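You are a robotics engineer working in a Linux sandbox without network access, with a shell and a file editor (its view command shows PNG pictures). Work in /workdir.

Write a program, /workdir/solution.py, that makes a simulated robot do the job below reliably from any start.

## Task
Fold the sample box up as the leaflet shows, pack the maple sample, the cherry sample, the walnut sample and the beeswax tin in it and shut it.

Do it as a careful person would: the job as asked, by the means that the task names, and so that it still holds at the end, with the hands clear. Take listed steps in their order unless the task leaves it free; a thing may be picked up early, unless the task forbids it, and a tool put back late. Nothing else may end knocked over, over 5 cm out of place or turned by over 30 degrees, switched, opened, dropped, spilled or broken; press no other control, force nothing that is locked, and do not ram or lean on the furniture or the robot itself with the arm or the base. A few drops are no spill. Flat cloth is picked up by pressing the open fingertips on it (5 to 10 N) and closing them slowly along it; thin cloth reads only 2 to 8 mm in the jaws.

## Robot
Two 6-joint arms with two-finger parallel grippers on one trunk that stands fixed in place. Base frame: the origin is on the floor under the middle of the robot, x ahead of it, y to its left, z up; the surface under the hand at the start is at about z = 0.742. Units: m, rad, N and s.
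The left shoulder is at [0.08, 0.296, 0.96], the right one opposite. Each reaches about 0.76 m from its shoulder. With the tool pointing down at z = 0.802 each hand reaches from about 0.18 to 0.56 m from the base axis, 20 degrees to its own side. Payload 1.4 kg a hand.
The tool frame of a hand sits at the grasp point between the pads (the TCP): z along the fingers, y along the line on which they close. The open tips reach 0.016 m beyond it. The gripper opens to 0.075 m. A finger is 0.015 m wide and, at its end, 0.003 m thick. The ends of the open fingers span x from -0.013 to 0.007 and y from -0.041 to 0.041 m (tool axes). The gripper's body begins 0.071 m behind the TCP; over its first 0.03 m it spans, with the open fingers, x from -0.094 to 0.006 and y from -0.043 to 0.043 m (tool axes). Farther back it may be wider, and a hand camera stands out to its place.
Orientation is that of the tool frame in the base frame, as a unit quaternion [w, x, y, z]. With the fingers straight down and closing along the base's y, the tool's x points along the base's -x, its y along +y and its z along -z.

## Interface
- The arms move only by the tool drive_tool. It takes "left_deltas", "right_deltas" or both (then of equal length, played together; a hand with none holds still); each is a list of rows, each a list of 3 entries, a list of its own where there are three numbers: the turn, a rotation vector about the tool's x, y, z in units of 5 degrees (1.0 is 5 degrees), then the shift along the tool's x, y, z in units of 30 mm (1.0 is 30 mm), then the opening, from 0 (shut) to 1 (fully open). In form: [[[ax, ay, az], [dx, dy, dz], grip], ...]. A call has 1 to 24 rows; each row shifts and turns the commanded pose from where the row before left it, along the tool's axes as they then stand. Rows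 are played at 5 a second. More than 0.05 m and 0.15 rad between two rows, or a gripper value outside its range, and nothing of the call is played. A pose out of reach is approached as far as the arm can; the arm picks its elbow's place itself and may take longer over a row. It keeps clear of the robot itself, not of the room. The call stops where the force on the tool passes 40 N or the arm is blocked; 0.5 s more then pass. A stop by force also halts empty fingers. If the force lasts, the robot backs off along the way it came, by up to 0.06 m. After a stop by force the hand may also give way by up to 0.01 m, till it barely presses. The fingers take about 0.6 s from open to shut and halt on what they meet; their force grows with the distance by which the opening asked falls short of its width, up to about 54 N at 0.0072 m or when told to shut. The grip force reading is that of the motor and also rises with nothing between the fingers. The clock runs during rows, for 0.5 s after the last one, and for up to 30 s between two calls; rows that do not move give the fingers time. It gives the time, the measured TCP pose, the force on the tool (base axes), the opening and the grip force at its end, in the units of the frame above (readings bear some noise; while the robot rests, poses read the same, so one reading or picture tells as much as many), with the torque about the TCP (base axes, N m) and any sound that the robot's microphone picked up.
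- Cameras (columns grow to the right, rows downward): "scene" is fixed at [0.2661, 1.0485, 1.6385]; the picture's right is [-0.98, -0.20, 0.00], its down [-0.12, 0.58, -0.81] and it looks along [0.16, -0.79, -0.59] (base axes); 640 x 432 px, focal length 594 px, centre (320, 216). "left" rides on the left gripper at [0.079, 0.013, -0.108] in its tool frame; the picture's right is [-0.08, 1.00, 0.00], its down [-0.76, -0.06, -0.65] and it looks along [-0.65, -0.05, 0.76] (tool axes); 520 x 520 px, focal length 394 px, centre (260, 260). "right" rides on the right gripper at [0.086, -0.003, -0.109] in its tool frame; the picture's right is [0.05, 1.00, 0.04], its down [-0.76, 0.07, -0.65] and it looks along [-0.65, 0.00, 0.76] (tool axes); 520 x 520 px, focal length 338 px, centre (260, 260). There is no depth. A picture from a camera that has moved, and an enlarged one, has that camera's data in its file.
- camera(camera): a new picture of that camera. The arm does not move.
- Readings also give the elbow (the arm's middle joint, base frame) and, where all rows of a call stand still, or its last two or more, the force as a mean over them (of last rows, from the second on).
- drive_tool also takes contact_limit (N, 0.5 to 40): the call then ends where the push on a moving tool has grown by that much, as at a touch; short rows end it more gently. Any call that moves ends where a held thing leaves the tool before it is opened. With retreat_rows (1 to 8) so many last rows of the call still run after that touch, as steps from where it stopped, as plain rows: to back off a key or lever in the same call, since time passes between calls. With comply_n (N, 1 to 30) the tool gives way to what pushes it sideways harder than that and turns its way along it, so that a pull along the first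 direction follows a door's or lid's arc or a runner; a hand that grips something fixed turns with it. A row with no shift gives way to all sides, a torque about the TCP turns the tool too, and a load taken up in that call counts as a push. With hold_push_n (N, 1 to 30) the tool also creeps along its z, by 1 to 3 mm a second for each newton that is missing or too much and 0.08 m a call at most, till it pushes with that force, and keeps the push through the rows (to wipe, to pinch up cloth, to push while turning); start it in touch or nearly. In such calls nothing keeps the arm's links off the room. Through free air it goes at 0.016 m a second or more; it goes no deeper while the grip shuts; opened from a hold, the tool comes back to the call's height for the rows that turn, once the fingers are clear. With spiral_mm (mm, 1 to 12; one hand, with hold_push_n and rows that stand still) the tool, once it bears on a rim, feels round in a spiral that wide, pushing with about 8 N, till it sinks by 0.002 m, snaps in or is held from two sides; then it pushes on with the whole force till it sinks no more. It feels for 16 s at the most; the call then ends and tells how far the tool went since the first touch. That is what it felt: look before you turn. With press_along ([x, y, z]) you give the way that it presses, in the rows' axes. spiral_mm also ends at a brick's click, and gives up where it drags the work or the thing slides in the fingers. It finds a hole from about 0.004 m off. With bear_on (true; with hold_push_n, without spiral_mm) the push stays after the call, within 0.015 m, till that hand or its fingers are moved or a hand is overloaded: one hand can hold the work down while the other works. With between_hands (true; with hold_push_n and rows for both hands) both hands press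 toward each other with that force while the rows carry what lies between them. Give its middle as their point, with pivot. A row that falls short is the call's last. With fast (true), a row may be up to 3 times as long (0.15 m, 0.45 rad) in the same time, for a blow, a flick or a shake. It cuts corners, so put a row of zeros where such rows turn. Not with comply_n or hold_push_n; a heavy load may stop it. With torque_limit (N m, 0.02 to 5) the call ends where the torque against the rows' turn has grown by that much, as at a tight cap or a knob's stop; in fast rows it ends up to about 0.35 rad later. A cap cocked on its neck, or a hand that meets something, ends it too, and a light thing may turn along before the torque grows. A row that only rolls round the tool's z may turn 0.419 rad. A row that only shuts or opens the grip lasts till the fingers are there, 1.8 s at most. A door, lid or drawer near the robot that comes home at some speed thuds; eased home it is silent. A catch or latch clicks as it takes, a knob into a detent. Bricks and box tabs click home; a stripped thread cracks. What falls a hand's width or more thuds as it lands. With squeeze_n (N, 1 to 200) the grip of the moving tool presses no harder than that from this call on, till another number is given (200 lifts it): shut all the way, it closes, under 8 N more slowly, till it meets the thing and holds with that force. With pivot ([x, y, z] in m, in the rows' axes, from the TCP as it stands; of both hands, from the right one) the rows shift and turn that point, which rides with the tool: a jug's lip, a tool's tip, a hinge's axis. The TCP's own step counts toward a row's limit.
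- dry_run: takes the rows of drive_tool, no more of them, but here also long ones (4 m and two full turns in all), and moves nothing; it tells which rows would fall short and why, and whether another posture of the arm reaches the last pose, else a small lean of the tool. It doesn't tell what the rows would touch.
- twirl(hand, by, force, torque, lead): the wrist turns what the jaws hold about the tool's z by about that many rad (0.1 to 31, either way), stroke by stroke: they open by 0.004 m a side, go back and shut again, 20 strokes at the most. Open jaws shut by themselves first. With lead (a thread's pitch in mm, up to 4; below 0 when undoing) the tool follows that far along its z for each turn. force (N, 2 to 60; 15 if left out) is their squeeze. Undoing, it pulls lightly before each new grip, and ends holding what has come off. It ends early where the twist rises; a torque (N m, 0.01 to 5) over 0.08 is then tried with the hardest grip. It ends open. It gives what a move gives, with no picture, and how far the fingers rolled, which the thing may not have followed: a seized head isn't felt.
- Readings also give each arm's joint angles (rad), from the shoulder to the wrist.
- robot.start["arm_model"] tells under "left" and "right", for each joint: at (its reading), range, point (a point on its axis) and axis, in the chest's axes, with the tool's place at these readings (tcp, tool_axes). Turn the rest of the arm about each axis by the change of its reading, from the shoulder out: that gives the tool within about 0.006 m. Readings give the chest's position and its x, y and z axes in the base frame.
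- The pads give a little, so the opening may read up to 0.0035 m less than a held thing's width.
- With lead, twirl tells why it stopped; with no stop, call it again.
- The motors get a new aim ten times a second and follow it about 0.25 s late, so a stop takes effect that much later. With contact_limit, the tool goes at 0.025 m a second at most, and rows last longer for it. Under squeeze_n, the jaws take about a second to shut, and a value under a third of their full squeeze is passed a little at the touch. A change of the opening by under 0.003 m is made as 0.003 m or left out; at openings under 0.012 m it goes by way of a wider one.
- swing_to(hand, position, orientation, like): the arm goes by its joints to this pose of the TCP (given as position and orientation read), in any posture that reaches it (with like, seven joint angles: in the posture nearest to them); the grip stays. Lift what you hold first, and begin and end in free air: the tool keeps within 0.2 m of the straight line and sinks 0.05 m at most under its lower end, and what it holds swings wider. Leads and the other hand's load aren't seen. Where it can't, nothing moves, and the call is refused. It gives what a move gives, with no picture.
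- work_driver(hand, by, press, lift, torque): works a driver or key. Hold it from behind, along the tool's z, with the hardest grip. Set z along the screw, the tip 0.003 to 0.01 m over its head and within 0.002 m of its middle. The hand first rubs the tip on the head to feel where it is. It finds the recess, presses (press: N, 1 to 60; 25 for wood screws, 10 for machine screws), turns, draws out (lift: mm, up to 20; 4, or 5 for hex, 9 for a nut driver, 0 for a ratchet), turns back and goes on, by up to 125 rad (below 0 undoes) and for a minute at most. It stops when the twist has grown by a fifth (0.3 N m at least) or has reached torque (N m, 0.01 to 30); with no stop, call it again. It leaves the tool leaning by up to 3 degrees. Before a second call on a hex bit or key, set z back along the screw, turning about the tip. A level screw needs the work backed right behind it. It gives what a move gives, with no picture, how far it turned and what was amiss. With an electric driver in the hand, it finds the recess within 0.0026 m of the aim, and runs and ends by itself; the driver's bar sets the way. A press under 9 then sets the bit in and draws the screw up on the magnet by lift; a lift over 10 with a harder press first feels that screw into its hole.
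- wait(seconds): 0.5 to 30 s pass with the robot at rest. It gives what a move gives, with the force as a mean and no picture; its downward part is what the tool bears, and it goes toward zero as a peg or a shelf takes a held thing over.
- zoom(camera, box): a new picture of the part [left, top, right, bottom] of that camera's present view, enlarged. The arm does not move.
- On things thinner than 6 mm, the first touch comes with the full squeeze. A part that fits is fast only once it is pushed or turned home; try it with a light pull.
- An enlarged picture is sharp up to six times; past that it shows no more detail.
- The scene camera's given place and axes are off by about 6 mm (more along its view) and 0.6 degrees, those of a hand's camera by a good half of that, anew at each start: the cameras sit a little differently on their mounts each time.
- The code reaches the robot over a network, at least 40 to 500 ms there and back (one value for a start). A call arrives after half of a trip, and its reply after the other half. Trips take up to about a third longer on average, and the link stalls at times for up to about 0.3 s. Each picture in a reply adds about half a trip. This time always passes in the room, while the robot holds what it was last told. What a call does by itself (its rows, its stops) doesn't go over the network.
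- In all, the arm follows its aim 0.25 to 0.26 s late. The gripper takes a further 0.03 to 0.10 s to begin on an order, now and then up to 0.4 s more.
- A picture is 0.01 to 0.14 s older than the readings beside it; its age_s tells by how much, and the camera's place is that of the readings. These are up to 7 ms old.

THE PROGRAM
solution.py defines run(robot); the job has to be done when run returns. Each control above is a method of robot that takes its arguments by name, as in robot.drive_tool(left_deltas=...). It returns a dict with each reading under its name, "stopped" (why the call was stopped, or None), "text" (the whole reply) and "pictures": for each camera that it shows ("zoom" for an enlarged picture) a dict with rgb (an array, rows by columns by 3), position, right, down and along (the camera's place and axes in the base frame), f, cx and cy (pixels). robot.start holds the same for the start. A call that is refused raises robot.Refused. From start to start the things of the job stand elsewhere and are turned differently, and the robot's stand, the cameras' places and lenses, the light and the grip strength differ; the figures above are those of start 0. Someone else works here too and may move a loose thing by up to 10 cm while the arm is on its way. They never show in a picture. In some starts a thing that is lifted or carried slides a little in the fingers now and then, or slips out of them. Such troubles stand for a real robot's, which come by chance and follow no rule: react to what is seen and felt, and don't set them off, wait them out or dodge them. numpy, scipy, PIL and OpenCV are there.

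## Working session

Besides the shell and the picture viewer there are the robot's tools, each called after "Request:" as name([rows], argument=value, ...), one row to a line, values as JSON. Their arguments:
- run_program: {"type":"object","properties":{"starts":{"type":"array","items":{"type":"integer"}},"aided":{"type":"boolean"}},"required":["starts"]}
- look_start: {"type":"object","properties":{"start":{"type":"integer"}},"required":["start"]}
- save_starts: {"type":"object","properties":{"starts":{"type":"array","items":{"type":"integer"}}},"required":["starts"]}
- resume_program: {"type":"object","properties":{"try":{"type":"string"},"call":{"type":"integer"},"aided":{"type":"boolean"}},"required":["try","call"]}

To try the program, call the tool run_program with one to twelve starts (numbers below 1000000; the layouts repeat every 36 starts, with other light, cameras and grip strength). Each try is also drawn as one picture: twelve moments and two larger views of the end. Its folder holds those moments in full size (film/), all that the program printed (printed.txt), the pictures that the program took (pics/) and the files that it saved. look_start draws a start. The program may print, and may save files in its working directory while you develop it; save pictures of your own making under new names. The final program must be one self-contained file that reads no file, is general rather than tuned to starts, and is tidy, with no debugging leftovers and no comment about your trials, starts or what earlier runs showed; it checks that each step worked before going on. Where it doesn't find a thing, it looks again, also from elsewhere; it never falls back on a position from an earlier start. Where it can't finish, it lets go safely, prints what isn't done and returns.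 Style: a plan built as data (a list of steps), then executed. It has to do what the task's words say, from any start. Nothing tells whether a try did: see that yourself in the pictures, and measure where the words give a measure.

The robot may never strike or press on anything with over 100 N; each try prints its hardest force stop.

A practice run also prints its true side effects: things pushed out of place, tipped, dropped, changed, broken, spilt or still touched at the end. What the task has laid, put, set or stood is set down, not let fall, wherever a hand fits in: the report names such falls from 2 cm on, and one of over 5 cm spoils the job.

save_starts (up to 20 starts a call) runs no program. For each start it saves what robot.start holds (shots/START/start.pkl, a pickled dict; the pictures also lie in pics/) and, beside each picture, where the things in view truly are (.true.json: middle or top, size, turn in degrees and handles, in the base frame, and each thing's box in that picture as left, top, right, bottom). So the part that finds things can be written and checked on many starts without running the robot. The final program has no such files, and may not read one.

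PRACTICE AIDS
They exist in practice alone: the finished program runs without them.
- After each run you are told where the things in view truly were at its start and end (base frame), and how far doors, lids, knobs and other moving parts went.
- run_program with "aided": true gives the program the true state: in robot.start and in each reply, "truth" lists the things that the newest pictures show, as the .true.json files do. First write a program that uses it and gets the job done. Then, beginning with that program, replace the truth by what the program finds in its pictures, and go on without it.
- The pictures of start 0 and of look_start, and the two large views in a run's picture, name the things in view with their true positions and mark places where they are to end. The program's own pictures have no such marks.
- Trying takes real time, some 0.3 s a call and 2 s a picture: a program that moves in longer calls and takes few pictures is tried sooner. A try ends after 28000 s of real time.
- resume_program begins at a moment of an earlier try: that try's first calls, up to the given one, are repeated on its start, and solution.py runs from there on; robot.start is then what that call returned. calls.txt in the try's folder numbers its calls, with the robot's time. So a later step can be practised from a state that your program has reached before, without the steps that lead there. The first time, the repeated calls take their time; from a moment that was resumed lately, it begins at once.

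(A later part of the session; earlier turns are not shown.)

Request:
resume_program(try="114_start39", call=716, aided=true)

```text
start 39: the program ran to its end; ended at 1848 s after 34 calls; force stops 0; side effects: none; picture: runs/117_start39/film.png
truly, at the start (base frame, m): sample box middle [0.487, -0.193, 0.746], turned 19.0 degrees; maple sample middle [0.481, 0.333, 0.754], turned 123.0 degrees; sample box inside top [0.486, -0.191, 0.748], turned 19.0 degrees; cherry sample middle [0.578, 0.221, 0.754], turned -177.0 degrees; walnut sample middle [0.741, 0.145, 0.754], turned -32.0 degrees; beeswax tin middle [0.567, -0.548, 0.755], turned 15.0 degrees; sample box left side middle [0.371, -0.233, 0.746], turned to 0.0 degrees (shut 90.0, open 0.0); sample box left front ear middle [0.406, -0.335, 0.746], turned to -0.0 degrees (shut 90.0, open 0.0); sample box left back ear middle [0.336, -0.132, 0.746], turned to 0.0 degrees (shut 90.0, open 0.0); sample box front wall middle [0.522, -0.295, 0.746], turned to -0.0 degrees (shut 90.0, open 0.0); sample box back wall middle [0.452, -0.092, 0.746], turned to -0.0 degrees (shut 90.0, open 0.0); sample box wall top middle [0.531, -0.322, 0.746], turned to -0.0 degrees (shut 90.0, open 0.0); sample box left lid wing middle [0.312, -0.029, 0.746], turned to 0.0 degrees (shut 90.0, open 0.0); sample box inner wall middle [0.54, -0.349, 0.746], turned to -0.0 degrees (shut 90.0, open 0.0); sample box lid middle [0.418, 0.005, 0.746], turned to 0.0 degrees (shut 90.0, open 0.0); sample box right side middle [0.602, -0.153, 0.746], turned to 0.0 degrees (shut 90.0, open 0.0)
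truly, at the end (base frame, m): sample box middle [0.404, -0.013, 0.746], turned 3.0 degrees; maple sample middle [0.376, -0.06, 0.757], turned -177.0 degrees; sample box inside top [0.403, -0.012, 0.748], turned 3.0 degrees; cherry sample middle [0.377, -0.016, 0.757], turned -179.0 degrees; walnut sample middle [0.399, 0.039, 0.757], turned 3.0 degrees; beeswax tin middle [0.458, -0.024, 0.758], turned 109.0 degrees; sample box wall top middle [0.408, -0.092, 0.798], turned to 81.9 degrees (shut 90.0, open 0.0); sample box lid flap middle [0.407, -0.084, 0.787], turned to 89.1 degrees (shut 90.0, open 0.0); sample box lid middle [0.403, -0.006, 0.803], turned to 88.7 degrees (shut 90.0, open 0.0); sample box left front ear middle [0.341, -0.095, 0.771], turned to 89.6 degrees (shut 90.0, open 0.0); sample box inner wall middle [0.407, -0.088, 0.773], turned to 98.4 degrees (shut 90.0, open 0.0); sample box front wall middle [0.408, -0.095, 0.772], turned to 89.6 degrees (shut 90.0, open 0.0); sample box left lid wing middle [0.313, -0.015, 0.783], turned to 93.3 degrees (shut 90.0, open 0.0); sample box left side middle [0.308, -0.018, 0.772], turned to 91.4 degrees (shut 90.0, open 0.0); sample box right lid wing middle [0.495, -0.006, 0.783], turned to 91.2 degrees (shut 90.0, open 0.0); sample box left back ear middle [0.332, 0.061, 0.771], turned to 89.5 degrees (shut 90.0, open 0.0)
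truly, parts that move: sample box left side turns from 90 (shut) to 0 (open) degrees: 0 at the start, 0 to 91.4 on the way, 91.4 at the end; sample box left front ear turns from 90 (shut) to 0 (open) degrees: -0 at the start, -0 to 89.6 on the way, 89.6 at the end; sample box left back ear turns from 90 (shut) to 0 (open) degrees: 0 at the start, 0 to 90 on the way, 89.5 at the end; sample box front wall turns from 90 (shut) to 0 (open) degrees: -0 at the start, -0 to 89.8 on the way, 89.6 at the end; sample box back wall turns from 90 (shut) to 0 (open) degrees: -0 at the start, -0 to 90.5 on the way, 87.2 at the end; sample box wall top turns from 90 (shut) to 0 (open) degrees: -0 at the start, -0 to 81.9 on the way, 81.9 at the end; sample box left lid wing turns from 90 (shut) to 0 (open) degrees: 0 at the start, 0 to 93.3 on the way, 93.3 at the end; sample box inner wall turns from 90 (shut) to 0 (open) degrees: -0 at the start, -0 to 98.5 on the way, 98.4 at the end
 lfe=89.6 llw=93.3 ls=91.4 lid=88.7 lf=89.1 rlw=91.2 wt=81.9 box [0.404, -0.013, 0.746] 3.0 tilt 0
```

```bash
cd /workdir && ./o2 200 190 | grep -v -E ' cost |items|put |packed|CHECK' ; cat src/survey.py | sed -n 1,160p
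```

```text
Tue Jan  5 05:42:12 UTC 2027
/workdir/runs/117_start39
STEP 31 bring the lid over and tuck its flap in
  [724] watch  fit 556/750 moved [1. 1.] -0.1 err [-5.  1.  3.] tilt 0
    3.5 r aim [ -0. -85.  62.] is [ -2.1 -88.9  60.6] F [ 0.9 -3.6  0. ] push [ 0.3  3.1 -0.3] g0.0
     l aim [-0.  27.1 76.9] is [ 0.5 25.9 75. ] F [0.5 1.7 5.2] push [-0.1 -1.5 -3. ] g70.1
  [731] lid: bw=90.5 lbe=90 lid=65.6 lf=60.3 rbe=90.4 rlw=91.2 box [0.408, -0.013, 0.746] 5.0 tilt 0
    3.5 r aim [ -0. -70.  58.] is [ -1.8 -76.   54. ] F [ 2.4 -5.8 -1.7] push [0.3 4.1 1. ] g0.0
     l aim [-0.  27.1 76.9] is [ 0.5 26.2 76.1] F [-0.4  3.8  6.4] push [-0.1 -2.7 -4.1] g69.8
  [733] lid: bw=90.5 lbe=90 lid=64.4 lf=83.8 rbe=90.4 rlw=91.2 box [0.408, -0.013, 0.746] 5.0 tilt 0
    4.9 r aim [ -0. -70.  58.] is [ -1.7 -73.3  55. ] F [ 0.  -5.5 -1.4] push [-0.2  5.3  0.6] g0.0
     l aim [-0.  27.1 76.9] is [ 0.6 25.6 77. ] F [1.1 6.  6.2] push [-0.2 -4.1 -4.3] g69.8
  [735] lid: bw=90.5 lbe=90 lid=63.7 lf=87.9 rbe=90.4 rlw=91.2 box [0.408, -0.013, 0.746] 5.0 tilt 0
    5.4 r aim [ -0. -70.  58.] is [ -1.7 -72.6  54.7] F [ 0.4 -6.4 -0.7] push [-0.1  5.6  0.9] g0.0
     l aim [-0.  27.1 76.9] is [ 0.5 25.6 77.3] F [-0.9  6.1  6. ] push [-0.2 -4.7 -4.4] g69.8
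  [737] lid: bw=90.5 lbe=90 lid=63.5 lf=89 rbe=90.4 rlw=91.2 box [0.408, -0.013, 0.746] 5.0 tilt 0
    5.9 r aim [ -0. -70.  58.] is [ -1.7 -71.   55.4] F [-7.2 -4.7 -2. ] push [-0.   5.8  0.9] g0.0
     l aim [-0.  27.1 76.9] is [ 0.7 25.5 77.3] F [-0.9  6.2  6.3] push [-0.2 -5.2 -4.4] g69.8
  [739] lid: bw=90.5 lbe=90 lid=63.2 lf=90.9 rbe=90.4 rlw=91.2 box [0.408, -0.013, 0.746] 5.0 tilt 0
    5.9 r aim [ 40. -69.  58.] is [ 29.4 -66.4  54.7] F [-3.4 -4.3 -0.8] push [1.3 4.7 2.6] g0.0
     l aim [-0.  26.7 60.2] is [ 2.9 27.4 54.6] F [-1.1  4.4 16. ] push [  0.   -4.1 -14.6] g70.3
  [741] lid: bw=87.2 lbe=89.5 llw=93.3 lid=88.3 lf=98.5 rbe=89.5 box [0.403, -0.012, 0.746] 3.0 tilt 0
  [744] lid: bw=87.2 lbe=89.5 lid=88.7 lf=89.1 rbe=89.5 rlw=91.2 box [0.404, -0.013, 0.746] 3.0 tilt 0
  [746] lid: bw=87.2 lbe=89.5 lid=88.7 lf=89.1 rbe=89.5 rlw=91.2 box [0.404, -0.013, 0.746] 3.0 tilt 0
  [750] watch bw=90(None)[44/57] lid=85(88.7)[36/40] flap=75(89.1)[49/53] fit 254/368 moved [-1. -7.] -1.9 err [-3. -6.  3.] tilt 0
  [750] watch bw=89(None)[48/56] lid=86(88.7)[36/41] flap=74(89.1)[51/53] fit 310/427 moved [-2. -5.] -1.9 err [-3. -4.  3.] tilt 0
   (106 s) lbe=89.5 llw=93.3 lid=88.7 lf=89.1 rlw=91.2 box [0.404, -0.013, 0.746] 3.0 tilt 0
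STEP 32 press the lid shut
   (0 s) lbe=89.5 llw=93.3 lid=88.7 lf=89.1 rlw=91.2 box [0.404, -0.013, 0.746] 3.0 tilt 0

    # ------------------------------------------------------------ learning the arms' errors and the table

    def overview(self, hands, jitter=0.0):
        """Pictures of the whole table from high above."""
        views = []
        for hand in hands:
            self.set_gap(hand, 0.075)
            for q in OVERVIEW:
                self.travel(hand, q + jitter * vec(-1, 0, 0, 0, -0.5, 2))
                views.append(self.rig.look(hand))
            self.park(hand)
        return views + [self.rig.look_scene(GROUND[30:190:10, 25:380:10].reshape(-1, 3) + self.table * EZ)]

    def find_blank(self, views):
        """The rough pose of the flat blank; learns the cameras' tints from it."""
        blank, _ = match_blank(views, self.table, (0.45, 0), 0.3, range(0, 360, 4))
        around = GROUND[cv2.dilate(cells_within(apply(blank, outline_samples()[0])), disc(0.12)) > 0] + self.table * EZ
        for camera in self.rig.tints:
            own = [view for view in views if view.camera == camera]
            for view in own:
                view.balance(USUAL_TINT)
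            warmth = np.concatenate([sample(view.warmth, view.pixels(around))[view.shows(view.pixels(around))] for view in own])
            if len(warmth) > 2000 and np.ptp(np.percentile(warmth, (15, 80))) > 0.15:
                self.rig.tints[camera] = np.percentile(warmth, (15, 80))
            for view in own:
                view.balance(self.rig.tints[camera])
        ways_round = [blank, blank @ about(vec(0, 0.06, 0), turn(EZ, 180))]
        return max(ways_round, key=lambda guess: sum(match_near(view, guess)[1] for view in views))

    def survey_postures(self, hand, blank, count):
        """Postures, as unlike each other and the earlier ones as may be, from which a hand sees much of the blank."""
        arm, random = self.rig.arms[hand], np.random.default_rng(1)
        points, other = apply(blank, outline_samples()[0]), Balls(self.rig.balls(other_hand(hand)))
        view = View(self.rig.robot.start["pictures"][hand], hand)
        view.hide_solids(gripper_solids(0), 6, arm.mount)
        found = []
        for _ in range(12000):
            q = random.uniform((-0.5, -0.2, 0.35, -0.2, 0.7, -1.9), (1.4, 1.45, 2.4, 1.5, 2.4, 1.9))
            T = arm.chain.forward(q)
            if not 0.08 < T[2, 3] - self.table < 0.18 or np.linalg.norm(T[:2, 3] - points.mean(axis=0)[:2]) > 0.28:
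                continue
            seen = points[view.shows(view.pixels(points, T @ arm.mount))]
            if len(seen) > 170 and np.linalg.svd(seen - seen.mean(axis=0), compute_uv=False)[1] > 0.07 * len(seen) ** 0.5:
                balls = arm_balls(arm, q, 0)
                if (min(thing.clearance(balls) for thing in TRUNK) > 0.01
                        and min(thing.clearance(balls) for thing in self.low_things()[:1] + [self.tabletop, other]) > 0.06):
                    found.append(q)
        earlier = [arm.aim] + [view.joints for view, *_ in self.survey.sightings if view.camera == hand]
        rest, order = [], [arm.aim]
        for _ in range(min(count, len(found))):
            rest.append(found[np.argmax(cdist(found, earlier + rest, w=vec(3, 3, 2, 2, 3, 0.5)).min(axis=1))])
        while rest:
            order.append(rest.pop(np.argmin(cdist(rest, order[-1:]))))
        print('candidates', len(found)) #D
        return order[1:]

    def sight(self, views):
        """Adds pictures of the flat blank to the survey."""
        for view in views:
            blank = self.survey.blanks[-1]
            found = fit_blank(view, match_near(view, blank)[0])
            if found:
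                d = difference(blank, view.place @ found[0]); print(view.camera[0], (d[:3]*1000).round(), np.degrees(d[3:]), end='; ') #D
                self.survey.add(view, found)
            else: print('no', view.camera[0], end='; ') #D
        self.survey.solve()
        self.table = self.survey.blanks[-1][2, 3] - CARD / 2

    def tour(self, hand, count):
        self.set_gap(hand, 0)
        for q in self.survey_postures(hand, self.survey.blanks[-1], count):
            self.travel(hand, q, [floor(self.table + 0.035)])
            self.sight([self.rig.look(hand)])
        self.park(hand)

    def sight_fingertips(self, hand):
        """Adds to the survey where a hand's camera sees the fingertips, against the blank."""
        arm = self.rig.arms[hand]
        for lidward, height in ((0.05, 0.085), (0.15, 0.085), (0, 0.11), (0.1, 0.11)):
            point = apply(self.survey.blanks[-1], (0, lidward, 0))
            sight = unit(TIP - arm.mount[:3, 3])
            options = [Option(cost, [tip_at(R, point + R @ sight * height / (R @ sight)[2])])
                       for cost, R in self.leanings(hand, point) if (R @ sight)[2] < -0.4]
            self.travel(hand, self.choose(hand, options, 0.075, avoid=[self.tabletop]).postures[0], [floor(self.table + 0.035)])
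            self.set_gap(hand, 0.075)
            opened = self.rig.look(hand)
            self.set_gap(hand, 0)
            shut = self.rig.look(hand)
            tips = find_fingertips(opened, shut, arm.mount)
            if tips is not None:
                self.survey.fingertips[hand] = (opened.without_picture(), opened.gap - shut.gap, tips)
                self.sight([shut])
                return
        raise Failure(f"the {hand} camera doesn't see the fingertips")

    def map_table(self, views):
        for view in views:
            view.place = self.survey.place_of(view)
        self.tabletop = Tabletop(views, self.table, self.survey.blanks[-1])

    def look_around(self):
        """Finds the blank, learns from it where the arms and cameras truly are, and finds the things to pack."""
        views = []
        for hand in sorted(HANDS, key=lambda hand: -abs(self.rig.tool(hand)[1, 3])):
            self.park(hand)
        for jitter in (0, 0.15, 0.3):
            views += self.overview(HANDS, jitter)
            self.survey = Survey(self.rig, self.find_blank(views))
            self.sight(views)
            if len(self.survey.sightings) > 2:
                break
        else:
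            raise Failure("the blank isn't found")
        self.map_table(views)
        for hand in HANDS:
            self.sight_fingertips(hand)
            self.tour(hand, 5)
        self.carton = Carton(self.survey.blanks[-1])
        self.map_table(views)
        for jitter in (0.2, 0.35, None):
            if self.name_items(views):
                return
            if jitter:
                views += self.overview(HANDS, jitter)
        raise Failure("not all things to pack are found")

    def items_in(self, views):
        """The things that these pictures show on the table, the best seen first."""
        found = []
        for view in views:
            view.hide_solids(self.carton.solids(), 2)
            found += spot_items(view, self.table)
        distinct = []
        for item in sorted(found, key=lambda item: -item.quality):
            if self.tabletop.room(item.place[None, :3, 3]) > 0 and all(item.distance(other) > 0.035 for other in distinct):
                distinct.append(item)
        return distinct

    def name_items(self, views):
        """Tells the things to pack apart, if all of them are seen."""
        found = self.items_in(views)
        samples, tins = ([item for item in found if item.is_round == kind] for kind in (False, True))
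        if len(samples) < 3 or not tins:
            return False
        maple = max(samples[:3], key=lambda item: item.colour[1])
        walnut, cherry = sorted((item for item in samples[:3] if item is not maple), key=lambda item: item.colour[0])
        self.items = dict(zip((*SAMPLES, TIN), (maple, cherry, walnut, tins[0])))
        return True

    def recalibrate(self):
        self.survey.blanks.append(self.carton.place)
        for hand in HANDS:
            self.park(hand)
        self.sight([self.rig.look_scene(self.carton.corners())])
        for hand in HANDS:
            self.tour(hand, 7)
        self.carton.place = self.survey.blanks[-1]
```

```bash
cd /workdir && ls && wc -l src/*.py && cat src/ORDER && cat mk
```

```text
exp
mk
o2
out
outs
pics
runs
shots
solution.py
src
src_ctx10a
src_ctx11a
src_ctx12a
src_ctx13a
src_ctx8
start0
tools
    85 src/arm.py
   236 src/carton.py
    86 src/dev.py
    60 src/dev0.py
   503 src/fold.py
     4 src/head.py
   155 src/items.py
   269 src/job.py
    88 src/job0.py
   142 src/kin.py
   211 src/pack.py
    65 src/plan.py
   280 src/rig.py
   205 src/see.py
   164 src/shut.py
   110 src/space.py
   158 src/survey.py
  2821 total
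kin.py see.py arm.py rig.py space.py items.py carton.py job.py survey.py fold.py pack.py shut.py plan.py
#!/bin/bash
cd /workdir/src; cat head.py $(cat ORDER) dev.py ../exp/$1.py > ../solution.py; date; [ -n "$2" ] && python3 ../tools/dry.py $3
true
```

```bash
cd /workdir && cat src/head.py src/kin.py src/rig.py
```

```text
import sys as _sys
class _M:
    def __init__(s,g): s.__dict__=g
__name__='sol'; _sys.modules['sol']=_M(globals())
import copy
import heapq
import itertools
import re

import numpy as np
import cv2
from scipy.optimize import least_squares
from scipy.spatial.distance import cdist
from scipy.spatial.transform import Rotation

# ---------------------------------------------------------------- geometry

HANDS = ("left", "right")
JOINTS = [0, 1, 3, 4, 5, 6]
EX, EY, EZ = np.eye(3)


def other_hand(hand):
    return HANDS[hand == "left"]


def vec(*values):
    return np.array(values, float)


def unit(v):
    v = np.asarray(v, float)
    return v / np.linalg.norm(v)


def sind(degrees):
    return np.sin(np.radians(degrees))


def cosd(degrees):
    return np.cos(np.radians(degrees))


def rot(rotvec):
    return cv2.Rodrigues(np.asarray(rotvec, float))[0]


def rotvec_of(matrix):
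    return Rotation.from_matrix(matrix).as_rotvec()


def turn(axis, degrees):
    return rot(unit(axis) * np.radians(degrees))


def pose(rotation=None, position=(0, 0, 0)):
    T = np.eye(4)
    if rotation is not None:
        T[:3, :3] = rotation
    T[:3, 3] = position
    return T


def inverse(T):
    return pose(T[:3, :3].T, -T[:3, :3].T @ T[:3, 3])


def apply(T, points):
    return np.asarray(points, float) @ T[:3, :3].T + T[:3, 3]


def about(point, rotation):
    """The motion that turns space about a point."""
    return pose(rotation, point - rotation @ point)


def blend(A, B, share):
    step = rotvec_of(A[:3, :3].T @ B[:3, :3])
    return pose(A[:3, :3] @ rot(step * share), A[:3, 3] + (B[:3, 3] - A[:3, 3]) * share)


def difference(A, B):
    """Shift and turn, in the outer frame, that lead from pose A to pose B."""
    return np.concatenate([B[:3, 3] - A[:3, 3], rotvec_of(B[:3, :3] @ A[:3, :3].T)])


def read_pose(reply, hand):
    w, x, y, z = reply[hand + "_orientation"]
    return pose(Rotation.from_quat([x, y, z, w]).as_matrix(), reply[hand + "_position"])


def read_joints(reply, hand):
    return np.array(reply[hand + "_joint angles"], float)[JOINTS]


class Chain:
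    """Kinematics of one arm, as its motors see it."""

    def __init__(self, start, hand):
        model = start["arm_model"][hand]
        chest = pose(np.array(start["chest axes"], float).T, start["chest position"])
        self.rest = np.array(model["at"])[JOINTS]
        self.low, self.high = np.array(model["range"])[JOINTS].T
        self.points = apply(chest, np.array(model["point"])[JOINTS])
        self.axes = np.array([unit(chest[:3, :3] @ model["axis"][j]) for j in JOINTS])
        axes = Rotation.from_matrix(chest[:3, :3] @ np.array(model["tool_axes"]).T).as_matrix()
        self.tool = pose(axes, apply(chest, model["tcp"]))

    def links(self, q):
        """How each link has moved from the posture of the model."""
        T, out = np.eye(4), []
        for point, axis, angle in zip(self.points, self.axes, q - self.rest):
            T = T @ about(point, rot(axis * angle))
            out.append(T)
        return out

    def frames(self, q):
        """The tool's pose, and a point and the direction of each joint's axis."""
        links = self.links(q)
        points = np.array([apply(T, p) for T, p in zip(links, self.points)])
        axes = np.array([T[:3, :3] @ a for T, a in zip(links, self.axes)])
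        return links[-1] @ self.tool, points, axes

    def forward(self, q):
        return self.links(q)[-1] @ self.tool

    def jacobian(self, q):
        T, points, axes = self.frames(q)
        return T, np.vstack([np.cross(axes, T[:3, 3] - points).T, axes.T])

    def solve(self, goal, seed, margin=0.0):
        """Joint angles near seed that reach the pose, and what is left over (m)."""
        q = np.array(seed, float)
        weight = vec(1, 1, 1, 0.2, 0.2, 0.2)
        for _ in range(60):
            T, J = self.jacobian(q)
            miss = difference(T, goal) * weight
            if np.linalg.norm(miss) < 2e-5:
                break
            J = J * weight[:, None]
            step = np.linalg.solve(J.T @ J + 1e-5 * np.eye(6), J.T @ miss)
            step *= min(1.0, 0.4 / np.abs(step).max())
            before, q = q, np.clip(q + step, self.low + margin, self.high - margin)
            if np.abs(q - before).max() < 1e-5:
                break
        return q, np.linalg.norm(miss)


# ---------------------------------------------------------------- the robot

class Failure(Exception):
    """A step can't be done."""


class Halt(Failure):
    """The robot has ended a move early."""


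def tool_axes(along, x_hint):
    """Orientation with the fingers along a direction and the camera's side toward another."""
    z = unit(along)
    x = unit(np.asarray(x_hint, float) - z * (z @ x_hint))
    return np.column_stack([x, np.cross(z, x), z])


class Goal:
    """A true pose of a tool, with the force that it exerts there at one of its points and the jaws' gap."""

    def __init__(self, place, force=(0, 0, 0), point=(0, 0, 0), opening=None, rows=1):
        self.pose, self.point, self.opening, self.rows = place, point, opening, rows
        self.load = np.concatenate([force, np.cross(place[:3, :3] @ point, force)])


class Rig:
    """Moves the arms to true poses and takes pictures from true places."""

    clicks = 0

    def __init__(self, robot):
        self.robot = robot
        self.reply = robot.start
        self.arms = {hand: Arm(robot.start, hand) for hand in HANDS}
        self.scene = View(robot.start["pictures"]["scene"], "scene")
        self.tints = dict.fromkeys(("scene", *HANDS), USUAL_TINT)

    def joints(self, hand):
        """The motor angles, sharpened by the finer reading of the tool's position."""
        q = read_joints(self.reply, hand)
        T, J = self.arms[hand].chain.jacobian(q)
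        return q + np.linalg.pinv(J[:3], 0.05) @ (self.reply[hand + "_position"] - T[:3, 3])

    def tool(self, hand):
        arm = self.arms[hand]
        return arm.frames(arm.short_of(self.joints(hand)), swing=arm.drift[0])[0]

    def aim(self, hand):
        return self.arms[hand].tool(self.arms[hand].aim)

    def gap(self, hand):
        return self.reply[hand + "_finger_gap"]

    def balls(self, hand):
        return arm_balls(self.arms[hand], self.joints(hand), self.gap(hand))

    def push(self, hand, point):
        """The force that a point of the tool exerts, from how far the joints trail their command."""
        arm, q = self.arms[hand], self.joints(hand)
        T, points, axes = arm.chain.frames(q)
        torques = STIFFNESS * (arm.chain.solve(arm.sent, q)[0] - q - arm.drift * DEAD_BAND)
        levers = np.cross(axes, apply(T, point) - points)
        return np.linalg.lstsq(levers / FRICTION[:, None], torques / FRICTION, rcond=None)[0]

    def cut_short(self, hand):
        """Whether the motors' effort shows that the robot has dropped the command that was sent."""
        arm, q = self.arms[hand], self.joints(hand)
        T, J = arm.chain.jacobian(q)
        if np.linalg.norm(arm.sent[:3, 3] - T[:3, 3]) < (0.012 if arm.load.any() else 0.035):
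            return False
        felt = -J.T @ np.concatenate([self.reply[hand + "_force"], self.reply[hand + "_wrist_torque"]])
        missing = STIFFNESS * (arm.chain.solve(arm.sent, q)[0] - q) - felt
        weights = np.linalg.inv(J.T * np.repeat((1.5, 0.05), 3) ** 2 @ J + np.diag(FRICTION ** 2))
        return missing @ weights @ missing > felt @ weights @ felt + 40

    def play(self, paths, tries=3, **options):
        """Plays lists of (motor angles, load, opening), aiming beyond them by what the joints give under the load."""
        rows = {hand: [] for hand in paths}
        for k in range(max(map(len, paths.values()))):
            ahead, parts = {}, 1
            for hand, path in paths.items():
                arm = self.arms[hand]
                q, arm.load, arm.grip = path[min(k, len(path) - 1)]
                arm.drift, arm.aim = np.clip(arm.drift + (q - arm.aim) / 0.006, -1, 1), q
                ahead[hand] = arm.chain.forward(arm.beyond(q, arm.load) + arm.drift * DEAD_BAND)
                shift, angle = np.linalg.norm(difference(arm.sent, ahead[hand]).reshape(2, 3), axis=1)
                parts = max(parts, 1 + int(shift / 0.0499), 1 + int(angle / 0.1499))
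            for hand, T in ahead.items():
                arm = self.arms[hand]
                for left in range(parts, 0, -1):
                    step = inverse(arm.sent) @ blend(arm.sent, T, 1 / left)
                    arm.sent = T if left == 1 else arm.sent @ step
                    rows[hand].append(([np.round(rotvec_of(step[:3, :3]) / np.radians(5), 6).tolist(),
                                        np.round(step[:3, 3] / 0.03, 6).tolist(), float(arm.grip)], arm.sent, k))
        for first in range(0, len(rows[hand]), 24):
            for hand in rows:
                options[hand + "_deltas"], sent, steps = map(list, zip(*rows[hand][first:first + 24]))
                self.arms[hand].sent = sent[-1]
            before = {hand: self.joints(hand) for hand in HANDS if hand not in paths}
            self.reply = self.robot.drive_tool(**options)
            self.clicks += self.reply["text"].count("click")
            if self.reply["stopped"] or any(map(self.cut_short, HANDS)):
                reason = self.reply["stopped"] or "the held thing left the tool"
                k = steps[:max(1, int((re.findall(r"row (\d+)", reason) or [24])[0]))][-1]
                paths = {hand: path[min(k, len(path) - 1):] for hand, path in paths.items()}
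                for hand, path in paths.items():
                    self.arms[hand].grip = path[0][2]
                self.resume(before)
                card_slipped = "held thing" in reason and not any(len(arm.held) for arm in self.arms.values())
                jolted = "force" in reason and all(np.linalg.norm((self.arms[hand].tool(path[0][0]) - self.tool(hand))[:3, 3]) < 0.012
                                                   for hand, path in paths.items())
                if tries and (card_slipped or jolted):
                    return self.play(paths, tries - 1, **options)
                raise Halt("an arm was stopped on its way")
            if "out of reach" in self.reply["text"]:
                for hand in paths:
                    self.arms[hand].restart(self.joints(hand))
                raise Halt("an arm has fallen short of its way")

    def resume(self, resting):
        """Takes up the commands after a stop, which drops them for both hands, so that a resting hand presses again."""
        self.reply, presses = self.robot.wait(seconds=1.0), {}
        for hand, arm in self.arms.items():
            if hand in resting and arm.load.any():
                presses[hand] = [(arm.aim, share * arm.load, arm.grip) for share in (0.3, 0.6, 0.8, 0.95)]
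            arm.restart(resting.get(hand, self.joints(hand)))
        if presses:
            self.play(presses)

    def anchor(self, hand):
        """Makes a command that is only roughly known exact again. The hand has to be in free air."""
        arm = self.arms[hand]
        if arm.adrift and not arm.load.any():
            try:
                self.reply = self.robot.swing_to(
                    hand=hand, position=arm.sent[:3, 3].tolist(), like=self.reply[hand + "_joint angles"],
                    orientation=np.roll(Rotation.from_matrix(arm.sent[:3, :3]).as_quat(), 1).tolist())
                arm.adrift = bool(self.reply["stopped"])
            except self.robot.Refused:
                pass
            if arm.adrift:
                arm.restart(self.joints(hand))

    def move(self, goals, speed=0.15, rest=0, **options):
        """Takes tools along straight lines through lists of goals, in step with each other."""
        goals = {hand: way if isinstance(way, list) else [way] for hand, way in goals.items()}
        paths = {hand: [(self.arms[hand].aim, self.arms[hand].load, self.arms[hand].grip)] for hand in goals}
        now = {hand: self.aim(hand) for hand in goals}
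        for k in range(max(map(len, goals.values()))):
            ahead = {hand: way[k] for hand, way in goals.items() if k < len(way) and way[k] is not None}
            count = 1
            for hand, goal in ahead.items():
                step = difference(now[hand], goal.pose)
                count = max(count, goal.rows, int(np.ceil(max(
                    np.linalg.norm(step[:3]) / min(0.04, speed / 5), np.linalg.norm(step[3:]) / min(0.11, speed * 2),
                    np.linalg.norm(goal.load[:3] - paths[hand][-1][1][:3]) / 3))))
            for hand, path in paths.items():
                q, load, grip = path[-1]
                for share in np.arange(1, count + 1) / count:
                    if hand not in ahead:
                        path.append(path[-1])
                        continue
                    goal = ahead[hand]
                    q, miss = self.arms[hand].solve(blend(now[hand], goal.pose, share), q)
                    if miss > 0.004:
                        raise Failure(f"the {hand} hand can't reach its way")
                    opening = grip if goal.opening is None else grip + (np.clip(goal.opening / 0.075, 0, 1) - grip) * share
                    path.append((q, load + (goal.load - load) * share, opening))
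            now.update({hand: goal.pose for hand, goal in ahead.items()})
        self.play({hand: path[1:] + [path[-1]] * rest for hand, path in paths.items()}, **options)

    def swing(self, hand, stops):
        """Takes an arm through a list of motor angles."""
        arm, path = self.arms[hand], []
        fine = [a + (b - a) * share for a, b in zip([arm.aim] + stops, stops)
                for share in np.linspace(0, 1, 2 + int(np.abs(b - a).max() / 0.012))[1:]]
        T, q, previous = arm.sent, arm.aim, arm.aim
        for ahead in fine:
            step = difference(T, arm.chain.forward(ahead))
            if np.linalg.norm(step[:3]) > 0.046 or np.linalg.norm(step[3:]) > 0.14 or np.abs(ahead - q).max() > 0.17:
                path.append(previous)
                T, q = arm.chain.forward(previous), previous
            previous = ahead
        self.play({hand: [(q, np.zeros(6), arm.grip) for q in path + [stops[-1]] * 3]})

    def look(self, hand):
        arm = self.arms[hand]
        picture = self.robot.camera(camera=hand)["pictures"][hand]
        view = View(picture, hand, self.tool(hand) @ arm.camera_on_tool(), self.tints[hand])
        view.joints, view.swing, view.gap = self.joints(hand), arm.drift[0], self.gap(hand)
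        view.hide_solids(gripper_solids(view.gap), 6, arm.camera_on_tool())
        view.hide(self.balls(other_hand(hand)))
        view.hide(np.column_stack([apply(self.tool(hand), arm.held[:, :3]), arm.held[:, 3] + 0.003]))
        return view

    def look_scene(self, points):
        """An enlarged picture of the part of the scene that holds these points."""
        pixels = self.scene.pixels(points)
        low = np.clip(pixels.min(axis=0) - 8, 0, self.scene.size - 60)
        high = np.clip(pixels.max(axis=0) + 8, low + 60, self.scene.size)
        reply = self.robot.zoom(camera="scene", box=[int(v) for v in (*low, *high)])
        view = View(reply["pictures"]["zoom"], "scene", self.scene.place, self.tints["scene"])
        view.hide(np.vstack([self.balls(hand) for hand in HANDS]))
        return view


FINGER_MARK = vec(0.0048, 0, 0.0165) + 0.003 * vec(-0.84, 0, -0.54)
JOINT_SCATTER = np.radians([0.06, 0.04, 0.04, 0.07, 0.1, 0.12])


class Survey:
    """Sightings of the flat blank and the fingertips, and the arms' and cameras' errors that explain them."""

    def __init__(self, rig, blank):
        self.rig = rig
        self.blanks = [blank]
        self.sightings = []
        self.fingertips = {}
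        self.scene_error = np.zeros(6)

    def add(self, view, found):
        seen, covariance = found
        covariance = covariance + np.diag(vec(2, 2, 2, 8, 8, 4) * 1e-4) ** 2
        if view.camera in HANDS:
            _, points, axes = self.rig.arms[view.camera].frames(view.joints)
            R = self.blanks[-1][:3, :3]
            J = np.vstack([(np.cross(axes, self.blanks[-1][:3, 3] - points) @ R).T, (axes @ R).T]) * JOINT_SCATTER
            covariance = covariance + J @ J.T
        self.sightings.append((view.without_picture(), len(self.blanks) - 1, seen, np.linalg.inv(np.linalg.cholesky(covariance))))

    def place_of(self, view, errors=None):
        """Where a picture was truly taken from."""
        if view.camera == "scene":
            return nudged(view.given, self.scene_error if errors is None else errors)
        arm = self.rig.arms[view.camera]
        return arm.frames(view.joints, errors, view.swing)[0] @ arm.camera_on_tool(errors)

    def misses(self, camera, errors, blanks):
        if camera == "scene":
            out = [errors / vec(0.006, 0.006, 0.012, 0.01, 0.01, 0.01)]
        else:
            arm = self.rig.arms[camera]
            out = [(errors - ERROR_USUAL) / ERROR_SPREAD]
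            if camera in self.fingertips:
                view, travel, tips = self.fingertips[camera]
                marks = view.pixels(FINGER_MARK + np.outer([-0.5, 0.5], EY) * travel, arm.camera_on_tool(errors))
                thickness = (tips[3] - tips[2]) / 2
                out.append((marks - [tips[0] + thickness, tips[1] - thickness]).ravel() / 0.4)
        for view, stage, seen, weights in self.sightings:
            if view.camera == camera:
                out.append(weights @ difference(np.eye(4), inverse(blanks[stage]) @ self.place_of(view, errors) @ seen))
        return np.concatenate(out)

    def solve(self):
        """Gauss-Newton over the blank's place and the errors of both arms and the scene camera."""
        def moved(step):
            return [nudged(blank, vec(u, v, step[0], 0, 0, angle))
                    for blank, (u, v, angle) in zip(self.blanks, step[1:ends[0]].reshape(-1, 3))]
        errors = {"scene": self.scene_error, **{hand: arm.errors for hand, arm in self.rig.arms.items()}}
        ends = np.cumsum([1 + 3 * len(self.blanks)] + [len(e) for e in errors.values()])
        for _ in range(3):
            rows, values = [], []
            for (camera, e), first, last in zip(errors.items(), ends, ends[1:]):
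                value = self.misses(camera, e, self.blanks)
                J = np.zeros((len(value), ends[-1]))
                J[:, :ends[0]] = np.array([self.misses(camera, e, moved(d)) - value for d in 1e-6 * np.eye(ends[0])]).T
                J[:, first:last] = np.array([self.misses(camera, e + d, self.blanks) - value
                                             for d in 1e-6 * np.eye(len(e))]).T
                trust = (1 + (value / 4) ** 2) ** -0.5
                rows.append(J * 1e6 * trust[:, None])
                values.append(value * trust)
            step = -np.linalg.lstsq(np.vstack(rows), np.concatenate(values), rcond=None)[0]
            self.blanks = moved(step)
            for e, first, last in zip(errors.values(), ends, ends[1:]):
                e += step[first:last]
            if np.abs(step).max() < 2e-3:
                break
        self.rig.scene.place = nudged(self.rig.scene.given, self.scene_error)
```

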